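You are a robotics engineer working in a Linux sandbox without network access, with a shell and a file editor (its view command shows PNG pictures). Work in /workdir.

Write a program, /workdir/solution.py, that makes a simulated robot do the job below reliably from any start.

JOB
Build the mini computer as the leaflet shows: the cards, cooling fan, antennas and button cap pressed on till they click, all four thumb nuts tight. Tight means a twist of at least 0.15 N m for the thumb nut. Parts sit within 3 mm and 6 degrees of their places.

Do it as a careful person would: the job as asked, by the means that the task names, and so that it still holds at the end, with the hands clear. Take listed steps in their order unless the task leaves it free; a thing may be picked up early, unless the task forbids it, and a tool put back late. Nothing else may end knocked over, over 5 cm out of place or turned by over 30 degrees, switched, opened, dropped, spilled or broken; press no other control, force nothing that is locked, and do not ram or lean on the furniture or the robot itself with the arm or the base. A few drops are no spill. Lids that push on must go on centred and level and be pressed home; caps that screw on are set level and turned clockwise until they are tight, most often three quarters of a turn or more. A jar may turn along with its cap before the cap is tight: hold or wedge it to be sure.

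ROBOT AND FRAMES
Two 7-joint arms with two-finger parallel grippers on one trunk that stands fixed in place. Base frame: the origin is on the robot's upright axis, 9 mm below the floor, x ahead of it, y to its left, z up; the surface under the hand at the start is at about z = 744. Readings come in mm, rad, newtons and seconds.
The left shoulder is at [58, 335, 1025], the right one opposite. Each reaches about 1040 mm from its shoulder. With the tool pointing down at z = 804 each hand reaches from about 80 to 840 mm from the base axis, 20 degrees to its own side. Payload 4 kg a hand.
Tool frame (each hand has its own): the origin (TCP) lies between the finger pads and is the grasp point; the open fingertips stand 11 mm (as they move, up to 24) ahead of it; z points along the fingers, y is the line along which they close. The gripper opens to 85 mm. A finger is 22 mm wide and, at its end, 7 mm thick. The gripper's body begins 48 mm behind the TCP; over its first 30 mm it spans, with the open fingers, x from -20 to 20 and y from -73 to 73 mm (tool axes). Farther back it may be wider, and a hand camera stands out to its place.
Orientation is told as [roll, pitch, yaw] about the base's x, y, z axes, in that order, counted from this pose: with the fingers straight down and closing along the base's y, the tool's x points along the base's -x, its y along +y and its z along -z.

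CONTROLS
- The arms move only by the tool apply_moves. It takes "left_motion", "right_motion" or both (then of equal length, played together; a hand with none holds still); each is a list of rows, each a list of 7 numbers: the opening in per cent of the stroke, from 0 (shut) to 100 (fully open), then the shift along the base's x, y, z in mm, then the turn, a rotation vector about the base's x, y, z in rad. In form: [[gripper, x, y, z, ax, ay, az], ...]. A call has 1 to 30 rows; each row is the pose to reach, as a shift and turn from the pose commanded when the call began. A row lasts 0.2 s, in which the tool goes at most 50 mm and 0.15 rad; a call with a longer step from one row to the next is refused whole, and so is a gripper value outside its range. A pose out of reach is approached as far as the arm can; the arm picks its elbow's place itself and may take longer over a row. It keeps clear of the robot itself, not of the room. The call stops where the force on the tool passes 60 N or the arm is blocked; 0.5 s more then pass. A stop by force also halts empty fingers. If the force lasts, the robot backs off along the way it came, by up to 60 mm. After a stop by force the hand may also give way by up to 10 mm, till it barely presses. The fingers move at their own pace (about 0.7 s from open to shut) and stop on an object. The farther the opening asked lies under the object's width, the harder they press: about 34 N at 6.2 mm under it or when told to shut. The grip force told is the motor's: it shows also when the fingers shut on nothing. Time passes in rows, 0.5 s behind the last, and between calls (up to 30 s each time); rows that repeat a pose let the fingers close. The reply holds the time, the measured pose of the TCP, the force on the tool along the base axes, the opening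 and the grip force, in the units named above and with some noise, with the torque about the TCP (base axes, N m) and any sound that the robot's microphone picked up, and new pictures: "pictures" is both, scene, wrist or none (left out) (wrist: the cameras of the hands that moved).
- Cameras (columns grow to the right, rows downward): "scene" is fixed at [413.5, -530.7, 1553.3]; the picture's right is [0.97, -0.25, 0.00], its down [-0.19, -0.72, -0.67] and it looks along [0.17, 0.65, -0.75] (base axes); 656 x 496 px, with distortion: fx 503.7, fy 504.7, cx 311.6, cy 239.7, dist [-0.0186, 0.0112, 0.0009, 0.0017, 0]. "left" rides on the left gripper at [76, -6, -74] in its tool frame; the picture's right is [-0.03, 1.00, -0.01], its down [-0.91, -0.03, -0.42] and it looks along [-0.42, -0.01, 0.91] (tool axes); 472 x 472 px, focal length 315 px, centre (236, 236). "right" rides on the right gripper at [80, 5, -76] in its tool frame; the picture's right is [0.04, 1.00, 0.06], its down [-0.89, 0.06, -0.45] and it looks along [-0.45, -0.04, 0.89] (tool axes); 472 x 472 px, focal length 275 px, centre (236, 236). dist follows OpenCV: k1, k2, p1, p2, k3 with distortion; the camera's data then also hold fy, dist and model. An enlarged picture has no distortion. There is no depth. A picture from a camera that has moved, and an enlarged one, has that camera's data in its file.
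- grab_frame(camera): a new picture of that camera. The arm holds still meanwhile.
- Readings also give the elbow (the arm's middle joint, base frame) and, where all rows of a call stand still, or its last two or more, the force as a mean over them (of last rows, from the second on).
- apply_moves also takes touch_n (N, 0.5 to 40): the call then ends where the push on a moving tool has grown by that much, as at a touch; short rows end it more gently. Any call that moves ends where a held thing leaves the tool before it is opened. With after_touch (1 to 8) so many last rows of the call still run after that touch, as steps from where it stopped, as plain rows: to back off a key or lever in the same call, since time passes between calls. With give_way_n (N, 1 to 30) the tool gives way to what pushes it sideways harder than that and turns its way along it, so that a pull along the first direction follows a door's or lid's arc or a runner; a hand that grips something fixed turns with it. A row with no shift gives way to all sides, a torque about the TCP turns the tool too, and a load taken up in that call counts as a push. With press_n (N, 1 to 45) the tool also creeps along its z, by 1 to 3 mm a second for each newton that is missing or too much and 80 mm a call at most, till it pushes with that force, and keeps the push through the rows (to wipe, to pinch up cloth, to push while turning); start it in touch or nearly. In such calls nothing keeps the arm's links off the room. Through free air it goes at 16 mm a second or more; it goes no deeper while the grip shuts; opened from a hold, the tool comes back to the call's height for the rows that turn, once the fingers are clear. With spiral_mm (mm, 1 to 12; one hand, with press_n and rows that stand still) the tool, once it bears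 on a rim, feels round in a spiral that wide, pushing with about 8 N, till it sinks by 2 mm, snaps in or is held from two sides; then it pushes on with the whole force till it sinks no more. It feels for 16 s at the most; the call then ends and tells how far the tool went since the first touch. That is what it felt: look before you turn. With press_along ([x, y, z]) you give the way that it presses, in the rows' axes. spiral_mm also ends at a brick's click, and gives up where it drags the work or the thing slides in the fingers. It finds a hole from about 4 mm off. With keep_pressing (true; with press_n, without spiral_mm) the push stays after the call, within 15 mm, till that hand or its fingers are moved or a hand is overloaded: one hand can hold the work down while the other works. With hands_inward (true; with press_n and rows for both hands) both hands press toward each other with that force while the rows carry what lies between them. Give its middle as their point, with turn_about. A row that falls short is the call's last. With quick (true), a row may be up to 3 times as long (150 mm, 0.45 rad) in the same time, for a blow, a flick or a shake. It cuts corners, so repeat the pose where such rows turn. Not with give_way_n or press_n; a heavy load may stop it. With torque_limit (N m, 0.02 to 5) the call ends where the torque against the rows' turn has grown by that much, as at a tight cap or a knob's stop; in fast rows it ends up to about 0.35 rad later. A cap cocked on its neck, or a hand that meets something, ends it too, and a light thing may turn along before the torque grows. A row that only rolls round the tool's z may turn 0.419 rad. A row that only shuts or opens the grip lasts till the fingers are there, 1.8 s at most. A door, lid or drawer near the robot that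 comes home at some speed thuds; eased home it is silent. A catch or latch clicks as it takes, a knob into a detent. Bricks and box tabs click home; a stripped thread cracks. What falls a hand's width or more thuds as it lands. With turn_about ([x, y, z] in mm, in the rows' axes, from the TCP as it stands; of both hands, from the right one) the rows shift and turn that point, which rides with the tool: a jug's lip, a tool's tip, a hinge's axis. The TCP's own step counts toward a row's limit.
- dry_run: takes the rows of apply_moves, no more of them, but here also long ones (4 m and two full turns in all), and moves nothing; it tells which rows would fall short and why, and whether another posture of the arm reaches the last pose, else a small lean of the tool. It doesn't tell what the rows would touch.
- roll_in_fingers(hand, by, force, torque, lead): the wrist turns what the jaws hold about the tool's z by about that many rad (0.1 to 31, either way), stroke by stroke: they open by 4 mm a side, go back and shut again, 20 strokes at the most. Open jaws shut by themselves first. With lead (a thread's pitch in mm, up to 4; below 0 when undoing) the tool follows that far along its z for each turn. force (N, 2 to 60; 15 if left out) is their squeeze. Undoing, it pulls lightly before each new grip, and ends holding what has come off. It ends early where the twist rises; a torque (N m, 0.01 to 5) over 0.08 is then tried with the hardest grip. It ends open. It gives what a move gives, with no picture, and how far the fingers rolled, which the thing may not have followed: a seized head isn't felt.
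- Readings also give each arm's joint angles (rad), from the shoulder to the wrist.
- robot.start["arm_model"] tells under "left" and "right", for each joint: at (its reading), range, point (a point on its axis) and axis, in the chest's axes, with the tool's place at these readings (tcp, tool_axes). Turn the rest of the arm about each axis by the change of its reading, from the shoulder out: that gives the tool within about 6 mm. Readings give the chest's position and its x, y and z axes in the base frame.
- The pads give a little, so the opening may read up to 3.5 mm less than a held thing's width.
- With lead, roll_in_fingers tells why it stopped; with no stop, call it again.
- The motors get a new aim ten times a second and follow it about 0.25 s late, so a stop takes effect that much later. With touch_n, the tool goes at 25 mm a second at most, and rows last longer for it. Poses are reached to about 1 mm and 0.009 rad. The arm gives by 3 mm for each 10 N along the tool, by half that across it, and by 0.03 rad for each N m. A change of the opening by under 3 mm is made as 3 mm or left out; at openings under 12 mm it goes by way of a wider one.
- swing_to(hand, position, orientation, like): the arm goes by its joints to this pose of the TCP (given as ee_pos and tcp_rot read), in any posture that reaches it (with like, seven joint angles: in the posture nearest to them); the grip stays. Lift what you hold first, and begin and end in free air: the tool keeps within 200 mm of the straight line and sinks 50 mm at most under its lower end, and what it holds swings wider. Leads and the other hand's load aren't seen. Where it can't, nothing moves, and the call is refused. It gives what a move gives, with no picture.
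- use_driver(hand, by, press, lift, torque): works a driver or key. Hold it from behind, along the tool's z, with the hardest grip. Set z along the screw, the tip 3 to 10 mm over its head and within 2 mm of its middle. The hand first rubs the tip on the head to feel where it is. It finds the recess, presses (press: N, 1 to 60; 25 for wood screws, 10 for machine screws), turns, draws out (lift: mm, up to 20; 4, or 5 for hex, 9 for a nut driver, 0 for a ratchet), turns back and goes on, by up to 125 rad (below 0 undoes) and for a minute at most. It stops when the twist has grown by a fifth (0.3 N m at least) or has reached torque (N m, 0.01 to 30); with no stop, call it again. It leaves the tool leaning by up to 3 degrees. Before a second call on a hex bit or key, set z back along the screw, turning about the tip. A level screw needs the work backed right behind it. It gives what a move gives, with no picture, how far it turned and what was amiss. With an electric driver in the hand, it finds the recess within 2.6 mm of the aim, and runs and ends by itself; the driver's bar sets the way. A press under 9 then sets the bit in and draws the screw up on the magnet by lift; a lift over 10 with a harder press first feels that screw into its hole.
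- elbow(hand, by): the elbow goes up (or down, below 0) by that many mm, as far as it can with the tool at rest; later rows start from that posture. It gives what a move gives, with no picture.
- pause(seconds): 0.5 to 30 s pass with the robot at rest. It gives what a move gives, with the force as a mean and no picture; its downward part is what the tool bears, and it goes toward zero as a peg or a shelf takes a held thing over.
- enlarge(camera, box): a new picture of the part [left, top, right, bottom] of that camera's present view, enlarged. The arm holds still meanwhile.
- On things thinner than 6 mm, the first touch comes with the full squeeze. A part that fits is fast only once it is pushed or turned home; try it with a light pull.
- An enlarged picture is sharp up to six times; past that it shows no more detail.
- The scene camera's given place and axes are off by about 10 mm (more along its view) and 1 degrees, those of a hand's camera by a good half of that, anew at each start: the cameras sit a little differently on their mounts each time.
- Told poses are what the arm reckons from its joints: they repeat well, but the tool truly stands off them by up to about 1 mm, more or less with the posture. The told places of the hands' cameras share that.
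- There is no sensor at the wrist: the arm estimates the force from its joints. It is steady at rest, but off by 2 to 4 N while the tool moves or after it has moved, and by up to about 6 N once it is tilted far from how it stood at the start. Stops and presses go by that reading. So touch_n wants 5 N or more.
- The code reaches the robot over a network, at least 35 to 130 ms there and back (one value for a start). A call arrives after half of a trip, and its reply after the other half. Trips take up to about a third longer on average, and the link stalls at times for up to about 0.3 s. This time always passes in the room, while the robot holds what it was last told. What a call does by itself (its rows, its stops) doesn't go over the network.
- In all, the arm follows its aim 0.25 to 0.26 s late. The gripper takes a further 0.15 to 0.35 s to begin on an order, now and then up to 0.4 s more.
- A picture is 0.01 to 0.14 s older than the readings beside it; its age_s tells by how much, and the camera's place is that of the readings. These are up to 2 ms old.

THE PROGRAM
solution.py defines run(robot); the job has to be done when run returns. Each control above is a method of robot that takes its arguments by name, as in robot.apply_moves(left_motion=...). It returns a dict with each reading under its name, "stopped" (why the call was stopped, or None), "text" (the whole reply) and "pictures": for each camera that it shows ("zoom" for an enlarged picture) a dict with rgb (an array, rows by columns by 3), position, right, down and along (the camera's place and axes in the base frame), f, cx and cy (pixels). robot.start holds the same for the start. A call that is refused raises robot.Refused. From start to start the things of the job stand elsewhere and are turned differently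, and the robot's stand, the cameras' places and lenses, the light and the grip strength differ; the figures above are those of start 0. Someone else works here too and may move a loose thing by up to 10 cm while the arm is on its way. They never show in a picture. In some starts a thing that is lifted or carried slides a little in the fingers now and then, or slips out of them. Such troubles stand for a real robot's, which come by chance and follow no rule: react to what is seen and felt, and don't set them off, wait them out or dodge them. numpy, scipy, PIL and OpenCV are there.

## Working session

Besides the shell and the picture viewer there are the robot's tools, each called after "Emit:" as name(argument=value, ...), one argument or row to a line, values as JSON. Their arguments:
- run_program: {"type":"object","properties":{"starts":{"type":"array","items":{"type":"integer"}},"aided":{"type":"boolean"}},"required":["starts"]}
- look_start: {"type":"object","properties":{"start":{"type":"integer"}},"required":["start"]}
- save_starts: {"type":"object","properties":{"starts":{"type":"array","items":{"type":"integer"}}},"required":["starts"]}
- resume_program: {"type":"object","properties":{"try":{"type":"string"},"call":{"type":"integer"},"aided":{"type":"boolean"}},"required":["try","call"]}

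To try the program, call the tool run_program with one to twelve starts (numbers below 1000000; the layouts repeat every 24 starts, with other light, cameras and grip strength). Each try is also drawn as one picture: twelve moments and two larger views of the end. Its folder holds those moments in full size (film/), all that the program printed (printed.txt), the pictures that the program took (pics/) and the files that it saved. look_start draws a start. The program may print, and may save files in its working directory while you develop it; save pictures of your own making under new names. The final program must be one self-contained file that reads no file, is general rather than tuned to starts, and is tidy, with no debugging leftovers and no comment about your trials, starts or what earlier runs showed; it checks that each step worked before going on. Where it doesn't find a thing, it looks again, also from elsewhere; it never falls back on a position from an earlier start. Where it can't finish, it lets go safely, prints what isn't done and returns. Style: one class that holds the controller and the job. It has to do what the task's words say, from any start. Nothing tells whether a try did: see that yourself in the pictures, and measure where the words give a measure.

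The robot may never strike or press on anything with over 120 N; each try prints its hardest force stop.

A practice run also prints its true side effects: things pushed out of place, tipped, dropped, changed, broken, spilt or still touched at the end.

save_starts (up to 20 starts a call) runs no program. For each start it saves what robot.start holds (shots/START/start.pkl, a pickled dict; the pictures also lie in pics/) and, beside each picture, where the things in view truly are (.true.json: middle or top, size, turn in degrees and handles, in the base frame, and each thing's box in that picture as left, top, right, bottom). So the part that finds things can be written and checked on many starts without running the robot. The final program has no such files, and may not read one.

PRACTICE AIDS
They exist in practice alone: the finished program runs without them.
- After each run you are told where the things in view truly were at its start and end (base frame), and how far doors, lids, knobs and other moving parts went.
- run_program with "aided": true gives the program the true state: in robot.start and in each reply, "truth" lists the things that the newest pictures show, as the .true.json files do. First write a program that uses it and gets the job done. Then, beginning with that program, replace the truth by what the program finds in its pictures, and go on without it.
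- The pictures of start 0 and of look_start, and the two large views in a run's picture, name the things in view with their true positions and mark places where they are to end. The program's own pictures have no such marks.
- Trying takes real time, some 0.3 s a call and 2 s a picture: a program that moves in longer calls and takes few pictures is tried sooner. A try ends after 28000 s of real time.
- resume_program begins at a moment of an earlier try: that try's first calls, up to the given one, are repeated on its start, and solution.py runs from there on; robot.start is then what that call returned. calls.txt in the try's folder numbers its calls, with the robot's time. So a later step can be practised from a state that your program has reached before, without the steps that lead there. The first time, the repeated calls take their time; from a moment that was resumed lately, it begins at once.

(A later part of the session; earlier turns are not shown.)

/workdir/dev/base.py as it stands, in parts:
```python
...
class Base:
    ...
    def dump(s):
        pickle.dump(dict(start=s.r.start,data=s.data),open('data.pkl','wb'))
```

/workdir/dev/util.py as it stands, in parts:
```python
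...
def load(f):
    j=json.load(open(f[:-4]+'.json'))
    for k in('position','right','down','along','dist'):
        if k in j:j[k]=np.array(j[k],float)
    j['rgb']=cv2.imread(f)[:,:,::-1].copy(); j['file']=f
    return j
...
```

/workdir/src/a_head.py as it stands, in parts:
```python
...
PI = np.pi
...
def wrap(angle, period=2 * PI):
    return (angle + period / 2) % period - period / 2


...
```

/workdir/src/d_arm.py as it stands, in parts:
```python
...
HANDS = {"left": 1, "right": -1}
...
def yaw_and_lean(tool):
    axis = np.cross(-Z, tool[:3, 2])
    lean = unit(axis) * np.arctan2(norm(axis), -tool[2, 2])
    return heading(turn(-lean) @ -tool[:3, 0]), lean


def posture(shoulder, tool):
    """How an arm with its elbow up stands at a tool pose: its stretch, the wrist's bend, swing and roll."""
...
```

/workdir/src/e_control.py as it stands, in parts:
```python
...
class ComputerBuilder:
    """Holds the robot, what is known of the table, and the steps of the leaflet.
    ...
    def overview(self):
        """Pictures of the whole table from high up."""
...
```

```bash
cd /workdir && cat src/c_vision.py src/d_arm.py
```

```text
# ---------------------------------------------------------------- fitting models to pictures

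def project(view, points):
    """Array columns and rows of points in a picture, and their depths."""
    local = (points - view.pose[:3, 3]) @ view.pose[:3, :3]
    depth = np.maximum(local[..., 2], 1.0)
    return local[..., :2] * (view.f / depth)[..., None] + view.centre - 0.5, depth


def in_picture(view, pixels, margin=3):
    return ((pixels > margin) & (pixels < np.array(view.rgb.shape[1::-1]) - 1 - margin)).all(-1)


def crossings(part, points, eye):
    """For each point and each piece of the part: does the piece lie between the point and the eye?"""
    back = inv(part.pose)
    local = at(back, points) / part.scale
    ray = (at(back, eye) / part.scale - local + 1e-9)[:, None]
    start, half = local[:, None] - part.shape.centres, part.shape.halves
    a, b = (-half - start) / ray, (half - start) / ray
    enter, leave = np.maximum(np.minimum(a, b).max(2), 0), np.minimum(np.maximum(a, b).min(2), 1)
    nearest = np.clip(-dot(start[..., :2], ray[..., :2]) / dot(ray[..., :2], ray[..., :2]), enter, leave)
    beside = norm(start[..., :2] + nearest[..., None] * ray[..., :2], axis=2) > half[:, 0]
    return (enter < leave) & ~(beside & part.shape.rounds)


def hidden(view, points, others):
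    eye = view.pose[:3, 3]
    covered = np.zeros(len(points), bool)
    rays = unit(points - eye)
    for other in [*view.fingers, *others]:
        near = norm(np.cross(rays, middle(other) - eye), axis=1) < radius(other)
        if near.any():
            covered[near] |= crossings(other, points[near], eye).any(1)
    return covered


def outline(view, part, others=(), margin=3):
    """The part's edges that the picture should show: places, directions, outward normals, paints."""
    edges, axes, eye = part.shape.edges, part.pose[:3, :3].T, view.pose[:3, 3]
    points = spot(part, edges[:, :3])
    along, a, b, sort = edges[:, 3:6] @ axes, edges[:, 6:9] @ axes, edges[:, 9:12] @ axes, edges[:, 12]
    sight = unit(eye - points)
    out = unit(np.cross(along, sight))
    out[dot(out, np.where(sort[:, None] == 1, b, a + b)) < 0] *= -1
    points = points + out * edges[:, 13:14] * part.scale
    seen = np.select([sort == 0, sort == 1], [dot(a, sight) * dot(b, sight) < 0, dot(a, sight) > 0.25], True)
    seen &= (abs(dot(along, sight)) < 0.97) & in_picture(view, project(view, points)[0], margin)
    index = np.flatnonzero(seen)
    beside = points[index] + 0.3 * (out[index] + sight[index])
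    own = crossings(part, beside, eye) & (np.arange(len(part.shape.centres)) != edges[index, 15:16])
    index = index[~own.any(1) & ~hidden(view, beside + sight[index], others)]
    return Record(points=points[index], along=along[index], out=out[index], paint=edges[index, 14].astype(int),
                  index=index,  #DEV
                  pixel=project(view, points[index])[1] / view.f)


def slopes(view, paint, shrink):
    """Directions in which a paint fades, in the picture shrunk by a factor; weak ones are shorter than 1."""
    if (paint, shrink) not in view.cache:
        rows, columns = (side // shrink for side in view.rgb.shape[:2])
        small = cv2.resize(view.rgb[:rows * shrink, :columns * shrink].astype(np.float32), (columns, rows),
                           interpolation=cv2.INTER_AREA)
        level = np.log(cv2.GaussianBlur(small, (0, 0), 0.8) + 10) @ MIXES[paint]
        slope = -np.dstack([cv2.Sobel(level, -1, 1, 0), cv2.Sobel(level, -1, 0, 1)]) / 8
        view.cache[paint, shrink] = np.pad(slope / (norm(slope, axis=2, keepdims=True) + 0.04), ((1, 1), (1, 1), (0, 0)))
    return view.cache[paint, shrink]


def likeness(views, part, shifts, step, others=()):
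    """How well the part's outline matches the pictures at each of the shifts, from 0 to 1."""
    total, count = np.zeros(len(shifts)), np.zeros(len(shifts))
    for view in views:
        zoom = view.f / project(view, middle(part))[1]
        edge = outline(view, part, others, margin=-zoom * abs(shifts).max())
        shrink = max(1, round(step * zoom))
        keep = np.arange(0, len(edge.points), 1 + len(edge.points) // 160)
        for paint in np.unique(edge.paint[keep]):
            some = keep[edge.paint[keep] == paint]
            points, field = edge.points[some], slopes(view, paint, shrink)
            normals = unit((edge.out[some] @ view.pose[:3, :3])[:, :2]).astype(np.float32)
            local = ((points - view.pose[:3, 3]) @ view.pose[:3, :3]).astype(np.float32).T[:, :, None] \
                + (shifts @ view.pose[:3, :3]).astype(np.float32).T[:, None]
            column, row = (np.clip(local[k] / local[2] * (view.f / shrink) + float(view.centre[k] / shrink + 1),
                                   0, field.shape[1 - k] - 1).astype(np.int32) for k in (0, 1))
            slope = field.reshape(-1, 2).take(row * field.shape[1] + column, axis=0)
            match = slope[..., 0] * normals[:, :1] + slope[..., 1] * normals[:, 1:]
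            total += (match ** 2 if paint == STEEL else np.maximum(match, 0) ** 2).sum(0)
            count += (match != 0).sum(0)
    return total / np.maximum(count, max(12, 0.6 * count.max()))


def search(views, part, reach, step, swing=0.0, others=(), axes=np.eye(3)):
    """The best match among shifts along the first two axes and turns about the third."""
    shifts = np.array(list(product(steps(reach, step), repeat=2))) @ axes[:2]
    best = (-1.0, part)
    for angle in steps(swing, 1.5 * step / radius(part)):
        pose = moved(part.pose, twist=angle * axes[2], about=middle(part))
        scores = likeness(views, posed(part, pose), shifts, step, others)
        if scores.max() > best[0]:
            best = (scores.max(), posed(part, moved(pose, shifts[scores.argmax()])))
    return best


def edge_offsets(view, part, reach, others):
    """Adds to the outline where the picture has edges near it (mm outward) and how much each looks the part."""
    edge = outline(view, part, others, margin=6)
    if not len(edge.points):
        edge.offsets = edge.weights = np.zeros((0, 4))
        return edge
    pitch = np.maximum(0.8 * edge.pixel, reach / 16)[:, None]
    across = (pitch * np.arange(-19, 20))[:, :, None, None] * edge.out[:, None, None]
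    along = (pitch * np.arange(-2, 3) * 1.2)[:, None, :, None] * edge.along[:, None, None]
    pixels = project(view, edge.points[:, None, None] + across + along)[0].reshape(len(pitch), -1, 2)
    colours = cv2.remap(view.rgb, pixels.astype(np.float32), None, cv2.INTER_LINEAR, borderMode=cv2.BORDER_REPLICATE)
    colours = colours.reshape(len(pitch), 39, 5, 3).mean(2)
    slope = norm(colours[:, 2:] - colours[:, :-2], axis=2)
    before, here, after = slope[:, :-2], slope[:, 1:-1], slope[:, 2:]
    logs = np.log(colours + 10)
    fall = logs[:, :-4] - logs[:, 4:]
    contrast = np.where(edge.paint[:, None] == STEEL, abs(fall).mean(2), dot(fall, MIXES[edge.paint][:, None]))
    offsets = pitch * (np.arange(-17, 18) + 0.5 * (after - before) / np.maximum(2 * here - before - after, 1e-6))
    peak = (here >= before) & (here > after) & (here > 3) & (abs(offsets) < np.maximum(reach, 3 * pitch))
    weights = peak * np.clip((contrast - 0.04) / (abs(contrast) + 0.15), 0, 1)
    best = np.argsort(-weights, axis=1)[:, :4]
    edge.weights = np.take_along_axis(weights, best, 1)
    edge.offsets = np.where(edge.weights > 0, np.take_along_axis(offsets, best, 1), 1e3)
    return edge


def joined(edges):
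    return Record(**{key: np.concatenate([vars(edge)[key] for edge in edges]) for key in vars(edges[0])})


def solve(edge, jacobian, reach, freedom, so_far):
    """The change of parameters that lays the outline on the picture's edges; freedom is their prior spread."""
    noise = 0.08 + 0.35 * edge.pixel
    prior = 1 / np.maximum(freedom, 1e-7) ** 2
    change = np.zeros(len(freedom))
    for width in reach * 0.6 * 0.72 ** np.arange(9):
        misses = edge.offsets - (jacobian @ change)[:, None]
        belief = edge.weights * np.exp(-0.5 * (misses / np.maximum(width, 1.5 * noise)[:, None]) ** 2)
        belief /= belief.sum(1, keepdims=True) + 0.1
        trust = 0.15 / noise ** 2
        normal = (jacobian.T * (trust * belief.sum(1))) @ jacobian + np.diag(prior)
        pull = jacobian.T @ (trust * dot(belief, misses)) - prior * (so_far + change)
        change += np.linalg.solve(normal, pull)
    misses = edge.offsets - (jacobian @ change)[:, None]
    edge.found = ((abs(misses) < 0.15 + 2 * noise[:, None]) & (edge.weights > 0.12)).any(1)
    edge.miss = np.take_along_axis(misses, abs(misses).argmin(1)[:, None], 1)[:, 0]  #DEV
    edge.normal = normal  #DEV
    return change


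def fit(views, part, freedom, reach=3.0, others=(), axes=np.eye(3)):
    """Refines a part's pose.  freedom: how far it may shift along and turn about the axes.

    The result's quality is the share of its outline that the pictures confirm."""
    freedom, so_far = np.asarray(freedom, float), np.zeros(6)
    for width in (reach, max(reach / 2.5, 1.0), 0.8):
        edge = joined([edge_offsets(view, part, width, others) for view in views])
        lever = np.cross(edge.points - middle(part), edge.out)
        change = solve(edge, np.c_[edge.out @ axes.T, lever @ axes.T], width, freedom, so_far)
        so_far += change
        part = posed(part, moved(part.pose, change[:3] @ axes, change[3:] @ axes, middle(part)))
    part.quality = edge.found.sum() / max(len(edge.found), 14)
    part.edge = edge  #DEV
    return part


# ---------------------------------------------------------------- the arms' reach and outline

HANDS = {"left": 1, "right": -1}
UPPER_ARM, FOREARM, WRIST_TO_TCP = 420.8, 314.4, 309.5
STRETCH = 731  # the farthest that a wrist is sent from its shoulder
WIDE_OPEN = 85


def tool_pose(position, yaw, lean=(0, 0, 0)):
    """A tool that points down, turned by yaw and then tipped by the level rotation vector lean."""
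    return frame(position, turn(lean) @ turn(yaw * Z) @ FINGERS_DOWN)


def yaw_and_lean(tool):
    axis = np.cross(-Z, tool[:3, 2])
    lean = unit(axis) * np.arctan2(norm(axis), -tool[2, 2])
    return heading(turn(-lean) @ -tool[:3, 0]), lean


def posture(shoulder, tool):
    """How an arm with its elbow up stands at a tool pose: its stretch, the wrist's bend, swing and roll."""
    wrist = at(tool, -WRIST_TO_TCP * Z)
    stretch = norm(wrist - shoulder)
    ahead = (wrist - shoulder) / stretch
    side = unit(np.cross(Z, ahead))
    run = min((stretch ** 2 + UPPER_ARM ** 2 - FOREARM ** 2) / (2 * stretch), UPPER_ARM)
    elbow = shoulder + run * ahead + np.sqrt(UPPER_ARM ** 2 - run ** 2) * np.cross(ahead, side)
    forearm = unit(wrist - elbow)
    hinge = np.cross(forearm, tool[:3, 2])
    hinge = unit(hinge * np.sign(hinge @ side) + 0.02 * side)
    return Record(wrist=wrist, elbow=elbow, stretch=stretch, azimuth=heading(ahead),
                  bend=np.arccos(np.clip(forearm @ tool[:3, 2], -1, 1)), swing=np.arccos(min(hinge @ side, 1)),
                  roll=np.arctan2(-hinge @ tool[:3, 0], -hinge @ tool[:3, 1]))


def pulled_in(shoulder, tool, stretch=STRETCH):
    """The pose, shifted level toward the shoulder as far as it has to be for the arm to reach it."""
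    arm = at(tool, -WRIST_TO_TCP * Z) - shoulder
    excess = norm(arm[:2]) - np.sqrt(max(stretch ** 2 - arm[2] ** 2, 0))
    return moved(tool, -max(excess, 0) * unit(arm * (1, 1, 0)))


def hand_balls(opening):
    """Balls (x, y, z, radius) in the tool frame that fill the fingers, the gripper, its cameras and the wrist."""
    tip, side = tip_ahead(opening), opening / 2
    finger = [(x, side + 3.7, tip - z, 4) for x in (-7.5, -2.5, 2.5, 7.5) for z in (3.8, 9, 15, 21, 27, 33)]
    finger += [(x, side + 9, tip - z, 5) for x in (-3, 3) for z in (11, 19, 27, 35)]
    finger += [(x, side + y, tip - z, 9) for x in (-7, 7) for y, z in ((6, 44), (16, 45), (25, 51))]
    finger += [(x, (1 - t) * (side + 24) + t * (54 + side / 10), tip - 52 - t * (30 + side / 2), 11)
               for x in (-9, 9) for t in (0.33, 0.67, 1)]
    finger += [(x, side / 2 + 9, tip - z, 12) for x in (-9, 9) for z in (54, 68)]
    finger += [(0, 18, -68, 21), (0, 22, -92, 22), (62, 28, -153, 25)]
    body = [(80, 0, -94, 25), (52, 0, -112, 14), (-42, 0, -96, 22), (-42, 0, -114, 22), (62, 0, -153, 25)]
    body += [(0, 0, z, 46) for z in (-125, -160, -200, -240, -280, -315)]
    finger = np.array(finger)
    return np.r_[finger, finger * (1, -1, 1, 1), body]


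def part_balls(part):
    """Balls in the base frame that mark the outline of a part."""
    points = [centre + half * corner for centre, half in zip(part.shape.centres, part.shape.halves)
              for corner in product(*(np.linspace(-1, 1, 1 + int(np.ceil(h / 6))) for h in half))]
    points = np.array(points)
    if part.shape.rounds.all():
        points[:, :2] = unit(points[:, :2]) * abs(points[:, :2]).max(1, keepdims=True)
    return np.c_[spot(part, points), np.zeros(len(points))]


def placed_balls(pose, balls):
    return np.c_[at(pose, balls[:, :3]), balls[:, 3]]


def distances(part, points):
    """Signed distances of points from a part's surface."""
    offset = abs(at(inv(part.pose), points)[:, None] / part.scale - part.shape.centres)
    beyond = offset - part.shape.halves
    rounds = part.shape.rounds
    beyond[:, rounds, 0] = norm(offset[:, rounds, :2], axis=2) - part.shape.halves[rounds, 0]
    beyond[:, rounds, 1] = -1e3
    return (norm(np.maximum(beyond, 0), axis=2) + np.minimum(beyond.max(2), 0)).min(1) * part.scale


def clearance(balls, things, enough=40.0):
    least = enough
    for other in things:
        near = norm(balls[:, :3] - middle(other), axis=1) - balls[:, 3] < radius(other) + least
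        if near.any():
            least = min(least, (distances(other, balls[near, :3]) - balls[near, 3]).min())
    return least
```

```bash
cd /workdir && cat src/e_control.py src/y_dev.py dev/build.sh dev/m_survey.py dev/lib.py dev/dims.py dev/mont.py
```

```text
# ---------------------------------------------------------------- the controller and the job

class ComputerBuilder:
    """Holds the robot, what is known of the table, and the steps of the leaflet.

    A step that goes wrong raises RuntimeError; the job then tidies up and tries that step again."""

    def __init__(self, robot):
        self.robot = robot
        self.reading = robot.start
        self.shoulder, self.mount, self.focal = {}, {}, {}
        for hand in HANDS:
            picture = robot.start["pictures"][hand]
            self.shoulder[hand] = np.add(robot.start["chest position"], robot.start["arm_model"][hand]["point"][1])
            self.mount[hand] = inv(self.tool(hand)) @ self.told_place(picture)
            self.focal[hand] = picture["f"]
        self.side = robot.start["pictures"]["left"]["rgb"].shape[0]
        self.correction = {hand: np.eye(4) for hand in HANDS}  # from the told camera frame to the true one
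        self.opening = {hand: WIDE_OPEN for hand in HANDS}
        self.held = {hand: None for hand in HANDS}
        self.things = []
        self.table_z, self.scale = 736.0, 0.97
        self.clicks = 0

    # ------------------------------------------------------------ moving

    def call(self, control, **arguments):
        try:
            reply = getattr(self.robot, control)(**arguments)
        except self.robot.Refused as refusal:
            raise RuntimeError(f"{control} was refused: {refusal}") from refusal
        if "left_ee_pos" in reply:
            self.reading = reply
        self.trace(control, arguments, reply)  #DEV
        return reply

    def tool(self, hand):
        axes = Rotation.from_euler("xyz", self.reading[hand + "_tcp_rot"]).as_matrix()
        return frame(self.reading[hand + "_ee_pos"], axes @ FINGERS_DOWN)

    def width(self, hand):
        return self.reading[hand + "_grip_width"]

    def way(self, hand, goals, pace=45.0, turn_pace=0.13):
        """Poses that lead from the tool through the goals, turning the way round that the wrist allows."""
        here, poses = self.tool(hand), []
        yaw, lean = yaw_and_lean(here)
        about = posture(self.shoulder[hand], here).azimuth + PI - HANDS[hand] * self.reading[hand + "_joint angles"][6]
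        yaw = about + wrap(yaw - about)
        for goal in goals:
            goal_yaw, goal_lean = yaw_and_lean(goal)
            stand = posture(self.shoulder[hand], goal)
            about = yaw if norm(goal - here) < 60 and abs(wrap(goal_yaw - yaw)) < 0.3 else stand.azimuth + PI - stand.roll
            goal_yaw = about + wrap(goal_yaw - about)
            count = int(np.ceil(max(norm(goal[:3, 3] - here[:3, 3]) / pace, 0.5,
                                    np.hypot(goal_yaw - yaw, 1.3 * norm(goal_lean - lean)) / turn_pace)))
            for t in np.arange(1, count + 1) / count:
                pose = tool_pose(here[:3, 3] + t * (goal - here)[:3, 3], yaw + t * (goal_yaw - yaw),
                                 lean + t * (goal_lean - lean))
                poses.append(pulled_in(self.shoulder[hand], pose, STRETCH + 3))
            here, yaw, lean = goal, goal_yaw, goal_lean
        return poses

    def follow(self, hand, poses, **options):
        """Runs through the poses.  Returns why the robot stopped early, or None."""
        origin = self.tool(hand)
        for first in range(0, len(poses), 22):
            rows = [[float(np.clip(self.opening[hand] / WIDE_OPEN * 100, 0, 100)),
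                     *(pose - origin)[:3, 3].tolist(), *turn_of(pose @ inv(origin)).tolist()]
                    for pose in poses[first:first + 22]]
            stopped = self.call("apply_moves", **{hand + "_motion": rows}, **options)["stopped"]
            if stopped:
                return stopped
            origin = poses[first + len(rows) - 1]
        return None

    def move(self, hand, *goals, pace=45.0):
        stopped = self.follow(hand, self.way(hand, goals, pace))
        if stopped:
            raise RuntimeError(stopped)

    def grip(self, hand, opening):
        if abs(opening - self.opening[hand]) > 0.5:
            self.opening[hand] = opening
            self.follow(hand, [self.tool(hand)] * 2)

    # ------------------------------------------------------------ taking pictures

    @staticmethod
    def told_place(picture):
        axes = np.column_stack([picture["right"], picture["down"], picture["along"]])
        return frame(picture["position"], Rotation.from_matrix(axes).as_matrix())

    def picture(self, hand, point=None, half=0.0):
        """A picture from a hand's camera; with a point, enlarged to show `half` mm on each side of it."""
        box = None
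        if point is not None:
            local = at(inv(self.tool(hand) @ self.mount[hand] @ self.correction[hand]), point)
            span = int(max(self.side / 12, half * self.focal[hand] / max(local[2], 1)))
            if span < 0.48 * self.side:
                centre = np.clip(self.side / 2 + self.focal[hand] * local[:2] / local[2], span, self.side - span)
                box = [int(c) + s for s in (-span, span) for c in centre]
        picture = (self.call("enlarge", camera=hand, box=box)["pictures"]["zoom"] if box
                   else self.call("grab_frame", camera=hand)["pictures"][hand])
        told = self.told_place(picture)
        tool = told @ inv(self.mount[hand])
        view = Record(hand=hand, rgb=np.ascontiguousarray(picture["rgb"], np.uint8), f=picture["f"],
                      centre=np.array([picture["cx"], picture["cy"]]), told=told, pose=told @ self.correction[hand],
                      tool=tool, fingers=[fingers(tool, self.width(hand))], cache={})
        self.keep(view)  #DEV
        return view

    def aimed(self, hand, point, eye, yaw):
        """The tool pose at which the camera looks at a point from the eye, or from as near to it as the arm gets."""
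        camera, shoulder = self.mount[hand] @ self.correction[hand], self.shoulder[hand]
        level = tool_pose(eye, heading(point - shoulder) + PI + yaw)
        sight = level[:3, :3] @ camera[:3, :3] @ unit(np.array([0, -0.15, 1]))
        for _ in range(12):
            axis = np.cross(sight, unit(point - eye))
            tool = moved(level, twist=unit(axis) * np.arctan2(norm(axis), sight @ unit(point - eye)))
            tool[:3, 3] = eye - tool[:3, :3] @ camera[:3, 3]
            tool = pulled_in(shoulder, tool, 690)
            eye = at(tool, camera[:3, 3])
        return tool

    def park(self, hand):
        return tool_pose((290, 400 * HANDS[hand], 1010), PI)

    def overview(self):
        """Pictures of the whole table from high up."""
        views = []
        self.move("right", self.park("right"))
        for hand, side in HANDS.items():
            for eye, point in (((470, 110), (470, 90)), ((690, 100), (790, 80)), ((690, 330), (770, 390)),
                               ((470, 370), (480, 440))):
                self.move(hand, self.aimed(hand, np.array([point[0], side * point[1], self.table_z]),
                                           np.array([eye[0], side * eye[1], self.table_z + 430]), 0))
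                views.append(self.picture(hand))
            self.move(hand, self.park(hand))
        return views

    def trace(self, control, arguments, reply):  #DEV
        self.calls = getattr(self, "calls", 0) + 1  #DEV
        extra = [l for l in reply["text"].split("\n") if not l.startswith(("t:", "left_", "right_", "chest", "taken", "left joints", "right joints")) and "times; it" not in l]  #DEV
        hand = "left" if "left_motion" in arguments or arguments.get("hand") == "left" or arguments.get("camera") == "left" else "right"  #DEV
        if control == "pause": hand = getattr(self, "last_hand", hand)  #DEV
        self.last_hand = hand  #DEV
        r = self.reading  #DEV
        with open("trace.txt", "a") as f:  #DEV
            print(self.calls, control, hand, {k: (len(v) if "motion" in k else v) for k, v in arguments.items()}, "t", r["t"], r[hand + "_ee_pos"], r[hand + "_tcp_rot"], "F", r[hand + "_force"], "T", r[hand + "_torque"], "w", r[hand + "_grip_width"], r[hand + "_finger_force"], "q", r[hand + "_joint angles"], r[hand + "_elbow"], extra or "", file=f)  #DEV
        if extra: self.log(control, " | ".join(extra))  #DEV
    def log(self, *words):  #DEV
        with open("log.txt", "a") as f, np.printoptions(precision=2, suppress=True, linewidth=200):  #DEV
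            print(f"[{getattr(self, 'calls', 0)} v{getattr(self, 'nview', 0) - 1}]", *(round(float(w), 2) if isinstance(w, (float, np.floating)) else w for w in words), file=f)  #DEV
    def keep(self, view):  #DEV
        import pickle  #DEV
        view.number = getattr(self, "nview", 0); self.nview = view.number + 1  #DEV
        with open("views.pkl", "ab") as f:  #DEV
            pickle.dump({**vars(view), "cache": {}, "rgb": cv2.imencode(".png", view.rgb)[1], "call": self.calls, "width": self.width(view.hand), "things": [(t.kind, t.pose, t.scale) for t in self.things]}, f)  #DEV
#!/bin/bash
# build.sh main.py [final]
cd /workdir
if [ "$2" = final ]; then cat src/[a-x]_*.py $1 | grep -v '#DEV' > solution.py; else cat src/[a-y]_*.py $1 > solution.py; fi
python3 -c "import ast;ast.parse(open('/workdir/solution.py').read())"; wc -l solution.py

def run(robot):
    b=ComputerBuilder(robot); b.overview()
import os
os.environ['OPENBLAS_NUM_THREADS']='1'
import sys,glob,pickle,json,time
sys.path.insert(0,'/workdir/dev')
from mont import montage
for _f in sorted(glob.glob('/workdir/src/[a-y]_*.py')): exec(compile(open(_f).read(),_f,'exec'))
np.set_printoptions(precision=3,suppress=True,linewidth=200)
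def save(f,rgb): cv2.imwrite(f,np.ascontiguousarray(rgb[:,:,::-1]) if rgb.ndim==3 else rgb)
def draw(view,parts,others=(),gam=.7,k=1,text=''):
    im=(255*(view.rgb/255)**gam).astype(np.uint8); im=cv2.resize(im,None,fx=k,fy=k,interpolation=cv2.INTER_CUBIC if k>=1 else cv2.INTER_AREA)
    for p in parts:
        e=edge_offsets(view,p,.8,[o for o in others if o is not p]); u=(project(view,e.points)[0]+.5)*k-.5
        ok=((abs(e.offsets)<.31+.7*e.pixel[:,None])&(e.weights>.12)).any(1)
        for a,o in zip(u,ok): cv2.circle(im,(int(a[0]*16),int(a[1]*16)),10,(0,255,255) if o else (255,0,255),-1,cv2.LINE_AA,4)
    cv2.putText(im,text,(2,14),0,.5,(255,255,0),1)
    return im
def views_of(run):
    out=[]
    with open(f'/workdir/runs/{run}/views.pkl','rb') as f:
        while True:
            try: d=pickle.load(f)
            except EOFError: return out
            d['rgb']=cv2.imdecode(d['rgb'],1); out.append(Record(**d))
def truth_of(s):
    T={}
    for c in ['scene','left','right']:
        for t in json.load(open(f'/workdir/shots/{s}/pics/000_{c}.true.json'))['things']: T[(t['name'],tuple(t['centre']))]=t
    return list(T.values())
from lib import *
Xd=pickle.load(open('/workdir/runs/007_start0/data.pkl','rb'));D=[d for d in Xd['data'] if not d['tag'].startswith('grip')]
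cal={'left':np.array([-3.5,-5.06,-1.8,.002,.004,-.009]),'right':np.array([.5,-3.1,-1.9,-.004,.003,-.001])}
V=[];ps=[]
for d in D:
    told=frame(d['position'],Rotation.from_matrix(np.stack([d['right'],d['down'],d['along']],1)).as_matrix())
    if not ps or norm(ps[-1]-d['position'])>3: ps.append(d['position'])
    V.append(Record(rgb=d['rgb'],told=told,f=d['f'],f0=d['f'],centre=np.array([d['cx'],d['cy']]),cache={},hand=d['hand'],tag=d['tag'],pid=len(ps)-1,q=d['q'],tool=frame(d['p'],d['R']@FINGERS_DOWN),fingers=[fingers(frame(d['p'],d['R']@FINGERS_DOWN),85)]))
off=np.zeros((len(ps),6))
def setcal():
    for v in V: c=cal[v.hand]; v.pose=moved(v.told@frame(c[:3],turn(c[3:6])),off[v.pid,:3],off[v.pid,3:],v.tool[:3,3])
setcal()
S=.9924
def T(k,x,y,z,yaw): return thing(k,frame((x,y,z),turn(Z*np.radians(yaw))),S)
parts={'base':T('base plate',429,185,743.75,-151),'board':T('main board',664,364,743.75,-76),'top':T('top plate',440,385,743.75,13),'sink':T('heat sink',591,548,743.75,-105),'fan':T('cooling fan',567,640,743.75,-114),
'spacer':T('spacer',535,23,743.75,0),'nut':T('thumb nut',462,-3,743.75,0),'cpu':T('processor',683,-127,759.7,105),'ant':T('antenna',778,-166,751.7,0),'cards1':T('memory stick',735,52,751.7,-82),'cards2':T('storage card',745,-21,751.7,-82),'cards3':T('network card',665,6,751.7,8),'cap':T('button cap',722,-218,743.75,0),'tray':T('tray',720,-55,743.75,98)}
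VS=lambda k:[v for v in V if v.tag==k.rstrip('123')]
def handeye(keys,hands,per,reaches,rot=0):
  for reach in reaches:
    E=[];J=[];n=14+7*len(keys)+6*len(ps)
    for i,k in enumerate(keys):
        p=parts[k]
        for v in VS(k):
            e=edge_offsets(v,p,reach,[]);j=np.zeros((len(e.points),n));h=7*(v.hand=='right');R=v.pose[:3,:3];r=e.points-v.pose[:3,3]
            j[:,h:h+3]=-e.out@R;j[:,h+3:h+6]=-np.cross(r,e.out)@R; j[:,h+6]=dot((r@R)[:,:2],(e.out@R)[:,:2])
            a=14+7*i;l=e.points-p.pose[:3,3];j[:,a:a+7]=np.c_[e.out,np.cross(l,e.out),dot(l,e.out)]
            a=14+7*len(keys)+6*v.pid;j[:,a:a+6]=-np.c_[e.out,np.cross(e.points-v.tool[:3,3],e.out)]
            E.append(e);J.append(j)
    e=joined(E);fr=np.r_[np.concatenate([np.r_[[5]*3,[.01]*3,FF]*(h in hands) for h in('left','right')]),np.tile([5,5,5,0,0,.1,.02],len(keys)),np.tile([per]*3+[rot]*3,len(ps))]
    x=solve(e,np.concatenate(J),reach,fr,np.r_[np.zeros(14+7*len(keys)),off.ravel()])
    cal['left']+=x[:6];cal['right']+=x[7:13];off[:]+=x[14+7*len(keys):].reshape(-1,6);setcal()
    for v in V: v.f*=1+x[6+7*(v.hand=='right')]
    for i,k in enumerate(keys):
        y=x[14+7*i:];p=parts[k];p.pose=moved(p.pose,y[:3],y[3:6]);p.scale*=1+y[6]
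  print(cal,'f',V[0].f/V[0].f0,V[-1].f/V[-1].f0,e.found.mean(),np.median(abs(e.miss[e.found])),[(k,parts[k].pose[:3,3],round(parts[k].scale,4)) for k in keys])
FF=0
def dims(k,free=None,reaches=(2,1.5,1,.8),tilt=0,zfree=0.0):
    p=parts[k];M=MODELS[p.kind];oth=[q for kk,q in parts.items() if kk!=k and kk!='tray']
    for reach in reaches:
        e=joined([edge_offsets(v,p,reach,oth) for v in VS(k)]);ed=p.shape.edges[e.index];o=e.out@p.pose[:3,:3]*p.scale
        J=np.zeros((len(o),6+7*len(M)));J[:,:6]=np.c_[e.out,np.cross(e.points-p.pose[:3,3],e.out)]
        s=ed[:,6:9]+ed[:,9:12];fr=[5,5,zfree,tilt,tilt,.05]
        for i,m in enumerate(M):
            w=ed[:,16]==i;sg=-1 if m.form=='hole' else 1;ss=s[w].copy();oo=o[w];side=ed[w,12]==2;ss[side]=oo[side]
            a,b=sg*oo[:,0]*ss[:,0],sg*oo[:,1]*ss[:,1]
            if m.form!='box':a,b=a+b,0*b
            J[w,6+7*i:13+7*i]=np.c_[oo[:,0],oo[:,1],a,b,oo[:,2]*(ss[:,2]<-.5),oo[:,2]*(ss[:,2]>.5),1-dot(oo,ss)]
            fr+=[2*(m.half[0]<80 and i>0),2*(m.half[0]<80 and i>0),2,2,0,2*(m.half[0]<80 or m.half[2]>0),1.*(m.fillet>0)]
        x=solve(e,J,reach,np.array(fr),np.zeros(len(fr)));p.pose=moved(p.pose,x[:3],x[3:6])
        for i,m in enumerate(M):
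            y=x[6+7*i:];m.centre=m.centre+[y[0],y[1],y[5]/(2 if m.half[2]>0 else 1)];m.half=m.half+[y[2],y[3] if m.form=='box' else y[2],y[5]/2*(m.half[2]>0)]
            if m.fillet>0:m.fillet=max(.01,m.fillet+y[6])
        p.shape=build(M)
    print('==',k,p.pose[:3,3],np.degrees(turn_of(p.pose)),round(e.found.mean(),2))
    for i,m in enumerate(M):
        if m.paint: print('  %-6s %-5s xy %.2f %.2f size %.2f %.2f z %.2f fil %.2f q %.2f'%(m.paint,m.form,*m.centre[:2],*(2*m.half[:2]),m.centre[2]+m.half[2],m.fillet,e.found[ed[:,16]==i].mean()))
if __name__=='__main__':
    import io,contextlib
    handeye(['base','board','top'],['left','right'],.3,(1.5,1))
    parts['tray']=search(VS('tray')[:3],parts['tray'],30,3,.1)[1]
    small=[k for k in parts if k not in('base','board','top')]
    for k in small[:-1]:
        sc,parts[k]=search(VS(k),parts[k],25 if k=='cap' else 2,.7); print(k,round(sc,2),end=' ')
    for it in range(3):
      with contextlib.redirect_stdout(io.StringIO() if it<2 else sys.stdout):
        for k in small+['base']: parts[k].scale=S; dims(k,reaches=(10,6,3,1) if k=='tray' else (2,1.5,1,.8),tilt=.05*(k[:3] in('car','ant')))
      with contextlib.redirect_stdout(io.StringIO()): handeye(list(parts),['left','right'],.3,(1.5,1))
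    print(cal)
    save('/workdir/view/a.png',montage([draw(VS(k)[i],[parts[j] for j in parts if j[:3]==k[:3]],gam=.55) for k,i in(('sink',0),('fan',0),('spacer',0),('cpu',0),('ant',0),('ant',3),('cards1',0),('tray',1))],4))
import sys,cv2,numpy as np
def montage(ims,cols,scale=1.0):
    ims=[cv2.resize(i,None,fx=scale,fy=scale,interpolation=cv2.INTER_AREA if scale<1 else cv2.INTER_CUBIC) for i in ims]
    h=max(i.shape[0] for i in ims);w=max(i.shape[1] for i in ims)
    rows=(len(ims)+cols-1)//cols
    out=np.zeros((rows*h,cols*w,3),np.uint8)
    for k,i in enumerate(ims):
        if i.ndim==2:i=np.dstack([i]*3)
        out[k//cols*h:k//cols*h+i.shape[0],k%cols*w:k%cols*w+i.shape[1]]=i
    return out
if __name__=='__main__':
    out,cols,scale=sys.argv[1],int(sys.argv[2]),float(sys.argv[3])
    ims=[]
    for f in sys.argv[4:]:
        i=cv2.imread(f); cv2.putText(i,f[-28:],(2,12),0,0.4,(0,255,255),1); ims.append(i)
    cv2.imwrite(out,montage(ims,cols,scale))
```

```bash
cd /workdir && python3 - <<'E'
import re
s=open('dev/lib.py').read()
s=s.replace("for _f in sorted(glob.glob('/workdir/src/[a-y]_*.py')): exec(compile(open(_f).read(),_f,'exec'))","_f='/tmp/all_%d.py'%os.getpid(); open(_f,'w').write(''.join(open(f).read() for f in sorted(glob.glob('/workdir/src/[a-y]_*.py')))); exec(compile(open(_f).read(),_f,'exec'))")
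open('dev/lib.py','w').write(s)
E
cd dev && python3 - <<'E'
from dims import *
st=pickle.load(open('/workdir/shots/0/start.pkl','rb'))
print(st.keys()); print(st['arm_model']['left'])
seen=set()
for v in V:
    if v.pid in seen: continue
    seen.add(v.pid)
    sh=np.array([60,335*HANDS[v.hand],1025.])
    p=posture(sh,v.tool); y,l=yaw_and_lean(v.tool)
    if v.pid%3==0: print(v.hand,np.round([p.roll*HANDS[v.hand],v.q[6],p.bend,v.q[5],p.swing,v.q[4],v.q[2],wrap(y-(p.azimuth+PI-p.roll)),p.stretch],2))
E
```

```text
dict_keys(['stopped', 'text', 't', 'left_ee_pos', 'left_tcp_rot', 'left_force', 'left_torque', 'left_grip_width', 'left_finger_force', 'left_joint angles', 'left_elbow', 'right_ee_pos', 'right_tcp_rot', 'right_force', 'right_torque', 'right_grip_width', 'right_finger_force', 'right_joint angles', 'right_elbow', 'chest position', 'chest axes', 'pictures', 'arm_model'])
{'at': [-0.44384, 0.69726, -1.14511, 1.40167, 0.63111, 1.43763, 2.45201], 'range': [[-3.05433, 3.05433], [-2.19911, 2.19911], [-3.05433, 3.05433], [0.03491, 2.53073], [-3.05433, 3.05433], [-2.04204, 2.04204], [-3.05433, 3.05433]], 'point': [[60.0, 330.0, -128.4], [57.7, 334.9, 0.0], [176.9, 398.6, 161.3], [296.1, 452.3, 326.3], [452.6, 316.6, 302.4], [533.5, 249.7, 288.4], [533.5, 249.6, 121.0]], 'axis': [[0.0, 0.0, -1.0], [-0.4294, 0.9031, 0.0], [0.5799, 0.2757, 0.7667], [0.4533, 0.6728, -0.5847], [0.7649, -0.6304, -0.1323], [0.636, 0.7717, 0.0002], [0.0004, -0.0001, -1.0]], 'slides': [False, False, False, False, False, False, False], 'tcp': [533.5, 249.6, -21.1], 'tool_axes': [[-1.0, -0.0003, -0.0004], [-0.0003, 1.0, -0.0001], [0.0004, -0.0001, -1.0]]}
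left [  0.12  -0.43   0.23   0.27   0.08   0.53  -0.3    0.07 427.59]
left [ -0.95  -0.9    1.07   1.08   0.    -0.06   0.08   0.   597.49]
left [ -1.87  -1.74   1.59   1.56   0.41   0.04   0.45  -0.02 705.32]
left [  1.09   1.01   1.41   1.46   0.46   0.64  -0.22  -0.12 651.42]
left [  1.96   1.61   1.14   1.08   0.47   0.04  -0.62   0.23 581.77]
left [ -2.21  -1.93   1.1    1.15   0.01  -0.37   0.5   -0.   590.74]
left [  0.12   0.06   0.9    0.9    0.     0.07  -0.16   0.   436.34]
left [ -2.46  -2.21   0.89   0.91   0.    -0.22   0.52   0.   431.89]
left [ -0.39  -0.4    1.05   1.05   0.     0.02  -0.06  -0.   474.34]
left [ -1.7   -1.57   0.82   0.87   0.37  -0.48   0.4    0.25 389.9 ]
right [ -2.14  -2.15   2.05   2.     0.34   0.19   0.15  -0.13 738.92]
right [  0.14  -0.07   1.05   1.07   0.03   0.29  -0.42  -0.01 604.51]
right [ -1.96  -1.77   0.74   0.8    0.36  -0.59   0.26  -0.25 521.09]
right [  0.76   0.72   1.81   1.79   0.26   0.41  -0.16  -0.02 722.08]
right [ -1.83  -1.82   1.93   1.91   0.2   -0.24   0.45  -0.06 737.14]
right [  2.12   2.88   0.83   0.89   0.38  -0.63   1.05   0.23 562.77]
```

View /workdir/start0/pics/000_scene.png

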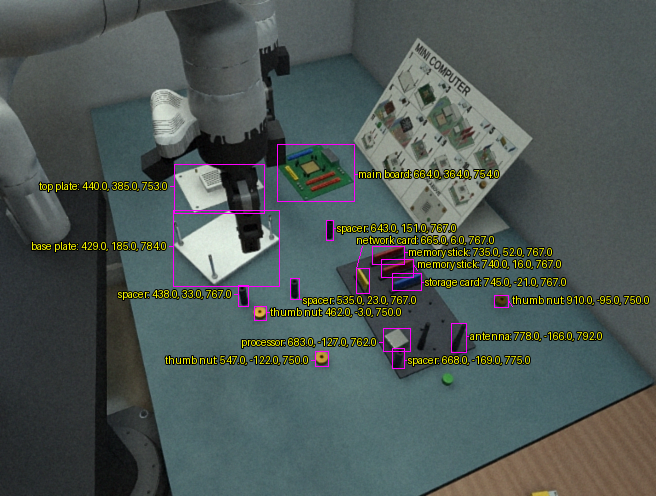

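```bash
cd /workdir && cat > dev/m_survey.py <<'E'

def run(robot):
    import pickle
    b=ComputerBuilder(robot); b.overview()
    pickle.dump(robot.grab_frame(camera="scene")["pictures"]["scene"],open("scene.pkl","wb"))
E
dev/build.sh dev/m_survey.py
```

```text
649 solution.py
```

Emit:
run_program(
  starts=[0,1,5,9],
)

```text
start 0: the program ran to its end; ended at 33 s after 21 calls; force stops 0; side effects: none; picture: runs/008_start0/film.png
truly, at the start (base frame, mm): base plate middle [429.0, 185.0, 784.0], turned -151.0 degrees; main board middle [664.0, 364.0, 754.0], turned -76.0 degrees; processor middle [683.0, -127.0, 762.0], turned 105.0 degrees; top plate middle [440.0, 385.0, 753.0], turned 13.0 degrees; spacer middle [668.0, -169.0, 775.0], turned -129.0 degrees; spacer middle [535.0, 23.0, 767.0], turned 59.0 degrees; spacer middle [643.0, 151.0, 767.0], turned 85.0 degrees; spacer middle [438.0, 33.0, 767.0], turned -153.0 degrees; memory stick middle [735.0, 52.0, 767.0], turned -82.0 degrees; memory stick middle [740.0, 16.0, 767.0], turned -82.0 degrees; storage card middle [745.0, -21.0, 767.0], turned -82.0 degrees; network card middle [665.0, 6.0, 767.0], turned 98.0 degrees; thumb nut middle [547.0, -122.0, 750.0], turned 27.0 degrees; thumb nut middle [462.0, -3.0, 750.0], turned 106.0 degrees; thumb nut middle [910.0, -95.0, 750.0], turned -175.0 degrees; antenna middle [778.0, -166.0, 792.0], turned -122.0 degrees
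truly, at the end (base frame, mm): base plate middle [429.0, 185.0, 784.0], turned -151.0 degrees; main board middle [664.0, 364.0, 754.0], turned -76.0 degrees; processor middle [683.0, -127.0, 762.0], turned 105.0 degrees; heat sink middle [591.0, 548.0, 757.0], turned -105.0 degrees; top plate middle [440.0, 385.0, 753.0], turned 13.0 degrees; spacer middle [668.0, -169.0, 775.0], turned -129.0 degrees; spacer middle [535.0, 23.0, 767.0], turned 59.0 degrees; spacer middle [643.0, 151.0, 767.0], turned 85.0 degrees; spacer middle [438.0, 33.0, 767.0], turned -153.0 degrees; memory stick middle [735.0, 52.0, 767.0], turned -82.0 degrees; memory stick middle [740.0, 16.0, 767.0], turned -82.0 degrees; storage card middle [745.0, -21.0, 767.0], turned -82.0 degrees; network card middle [665.0, 6.0, 767.0], turned 98.0 degrees; cooling fan middle [567.0, 640.0, 750.0], turned -114.0 degrees; thumb nut middle [547.0, -122.0, 750.0], turned 27.0 degrees; thumb nut middle [462.0, -3.0, 750.0], turned 106.0 degrees

start 1: the program ran to its end; ended at 29 s after 21 calls; force stops 0; side effects: none; picture: runs/008_start1/film.png
truly, at the start (base frame, mm): base plate middle [578.0, -164.0, 768.0], turned 83.0 degrees; main board middle [521.0, 57.0, 739.0], turned -116.0 degrees; processor middle [634.0, -494.0, 747.0], turned 75.0 degrees; heat sink middle [1015.0, 65.0, 742.0], turned 107.0 degrees; top plate middle [746.0, 51.0, 738.0], turned -71.0 degrees; spacer middle [492.0, -542.0, 751.0], turned 97.0 degrees; spacer middle [567.0, -538.0, 751.0], turned 152.0 degrees; spacer middle [494.0, -353.0, 751.0], turned -178.0 degrees; spacer middle [744.0, -252.0, 751.0], turned 138.0 degrees; memory stick middle [702.0, -332.0, 752.0], turned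 -87.0 degrees; memory stick middle [704.0, -367.0, 752.0], turned -87.0 degrees; storage card middle [706.0, -402.0, 752.0], turned -87.0 degrees; network card middle [631.0, -370.0, 752.0], turned -87.0 degrees; cooling fan middle [788.0, 248.0, 735.0], turned -102.0 degrees; thumb nut middle [705.0, -237.0, 735.0], turned -4.0 degrees; thumb nut middle [794.0, -593.0, 735.0], turned 11.0 degrees
truly, at the end (base frame, mm): base plate middle [578.0, -164.0, 768.0], turned 83.0 degrees; main board middle [521.0, 57.0, 739.0], turned -116.0 degrees; processor middle [634.0, -494.0, 747.0], turned 75.0 degrees; heat sink middle [1015.0, 65.0, 742.0], turned 107.0 degrees; top plate middle [746.0, 51.0, 738.0], turned -71.0 degrees; spacer middle [492.0, -542.0, 751.0], turned 97.0 degrees; spacer middle [567.0, -538.0, 751.0], turned 152.0 degrees; spacer middle [494.0, -353.0, 751.0], turned -178.0 degrees; spacer middle [744.0, -252.0, 751.0], turned 138.0 degrees; memory stick middle [702.0, -332.0, 752.0], turned -87.0 degrees; memory stick middle [704.0, -367.0, 752.0], turned -87.0 degrees; storage card middle [706.0, -402.0, 752.0], turned -87.0 degrees; network card middle [631.0, -370.0, 752.0], turned -87.0 degrees; cooling fan middle [788.0, 248.0, 735.0], turned -102.0 degrees; thumb nut middle [705.0, -237.0, 735.0], turned -4.0 degrees; thumb nut middle [794.0, -593.0, 735.0], turned 11.0 degrees

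start 5: the program ran to its end; ended at 32 s after 21 calls; force stops 0; side effects: none; picture: runs/008_start5/film.png
truly, at the start (base frame, mm): base plate middle [634.0, -45.0, 769.0], turned -85.0 degrees; main board middle [809.0, 206.0, 740.0], turned -1.0 degrees; processor middle [660.0, -405.0, 748.0], turned 82.0 degrees; heat sink middle [714.0, 394.0, 743.0], turned 143.0 degrees; top plate middle [609.0, 158.0, 739.0], turned 43.0 degrees; spacer middle [329.0, -270.0, 752.0], turned -65.0 degrees; spacer middle [480.0, -365.0, 752.0], turned -131.0 degrees; spacer middle [762.0, -143.0, 752.0], turned -95.0 degrees; spacer middle [365.0, -379.0, 752.0], turned -100.0 degrees; memory stick middle [754.0, -254.0, 753.0], turned -99.0 degrees; memory stick middle [748.0, -288.0, 753.0], turned -99.0 degrees; storage card middle [742.0, -323.0, 753.0], turned -99.0 degrees; network card middle [675.0, -276.0, 753.0], turned -99.0 degrees; cooling fan middle [655.0, 303.0, 736.0], turned 27.0 degrees; thumb nut middle [526.0, -145.0, 736.0], turned -129.0 degrees; thumb nut middle [605.0, -381.0, 736.0], turned -106.0 degrees
truly, at the end (base frame, mm): base plate middle [634.0, -45.0, 769.0], turned -85.0 degrees; main board middle [809.0, 206.0, 740.0], turned -1.0 degrees; processor middle [660.0, -405.0, 748.0], turned 82.0 degrees; heat sink middle [714.0, 394.0, 743.0], turned 143.0 degrees; top plate middle [609.0, 158.0, 739.0], turned 43.0 degrees; spacer middle [329.0, -270.0, 752.0], turned -65.0 degrees; spacer middle [480.0, -365.0, 752.0], turned -131.0 degrees; spacer middle [762.0, -143.0, 752.0], turned -95.0 degrees; spacer middle [365.0, -379.0, 752.0], turned -100.0 degrees; memory stick middle [754.0, -254.0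, 753.0], turned -99.0 degrees; memory stick middle [748.0, -288.0, 753.0], turned -99.0 degrees; storage card middle [742.0, -323.0, 753.0], turned -99.0 degrees; network card middle [675.0, -276.0, 753.0], turned -99.0 degrees; cooling fan middle [655.0, 303.0, 736.0], turned 27.0 degrees; thumb nut middle [605.0, -381.0, 736.0], turned -106.0 degrees; thumb nut middle [516.0, -486.0, 736.0], turned -39.0 degrees

start 9: the program ran to its end; ended at 30 s after 21 calls; force stops 0; side effects: none; picture: runs/008_start9/film.png
truly, at the start (base frame, mm): base plate middle [605.0, -54.0, 778.0], turned -73.0 degrees; main board middle [369.0, 98.0, 749.0], turned -4.0 degrees; processor middle [688.0, -327.0, 757.0], turned -82.0 degrees; heat sink middle [636.0, 225.0, 751.0], turned 134.0 degrees; top plate middle [865.0, 216.0, 748.0], turned -175.0 degrees; spacer middle [751.0, -78.0, 761.0], turned -27.0 degrees; spacer middle [507.0, -320.0, 761.0], turned 135.0 degrees; spacer middle [829.0, -75.0, 761.0], turned -127.0 degrees; spacer middle [547.0, -304.0, 761.0], turned 116.0 degrees; memory stick middle [727.0, -151.0, 762.0], turned -78.0 degrees; memory stick middle [735.0, -186.0, 762.0], turned -78.0 degrees; storage card middle [742.0, -220.0, 762.0], turned -78.0 degrees; network card middle [663.0, -201.0, 762.0], turned -78.0 degrees; cooling fan middle [452.0, -76.0, 745.0], turned 173.0 degrees; thumb nut middle [481.0, 33.0, 745.0], turned -174.0 degrees; thumb nut middle [544.0, -210.0, 745.0], turned 106.0 degrees
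truly, at the end (base frame, mm): base plate middle [605.0, -54.0, 778.0], turned -73.0 degrees; main board middle [369.0, 98.0, 749.0], turned -4.0 degrees; processor middle [688.0, -327.0, 757.0], turned -82.0 degrees; heat sink middle [636.0, 225.0, 751.0], turned 134.0 degrees; top plate middle [865.0, 216.0, 748.0], turned -175.0 degrees; spacer middle [751.0, -78.0, 761.0], turned -27.0 degrees; spacer middle [507.0, -320.0, 761.0], turned 135.0 degrees; spacer middle [829.0, -75.0, 761.0], turned -127.0 degrees; spacer middle [547.0, -304.0, 761.0], turned 116.0 degrees; memory stick middle [727.0, -151.0, 762.0], turned -78.0 degrees; memory stick middle [735.0, -186.0, 762.0], turned -78.0 degrees; storage card middle [742.0, -220.0, 762.0], turned -78.0 degrees; network card middle [663.0, -201.0, 762.0], turned -78.0 degrees; cooling fan middle [452.0, -76.0, 745.0], turned 173.0 degrees; thumb nut middle [544.0, -210.0, 745.0], turned 106.0 degrees; thumb nut middle [675.0, 347.0, 745.0], turned 57.0 degrees
```

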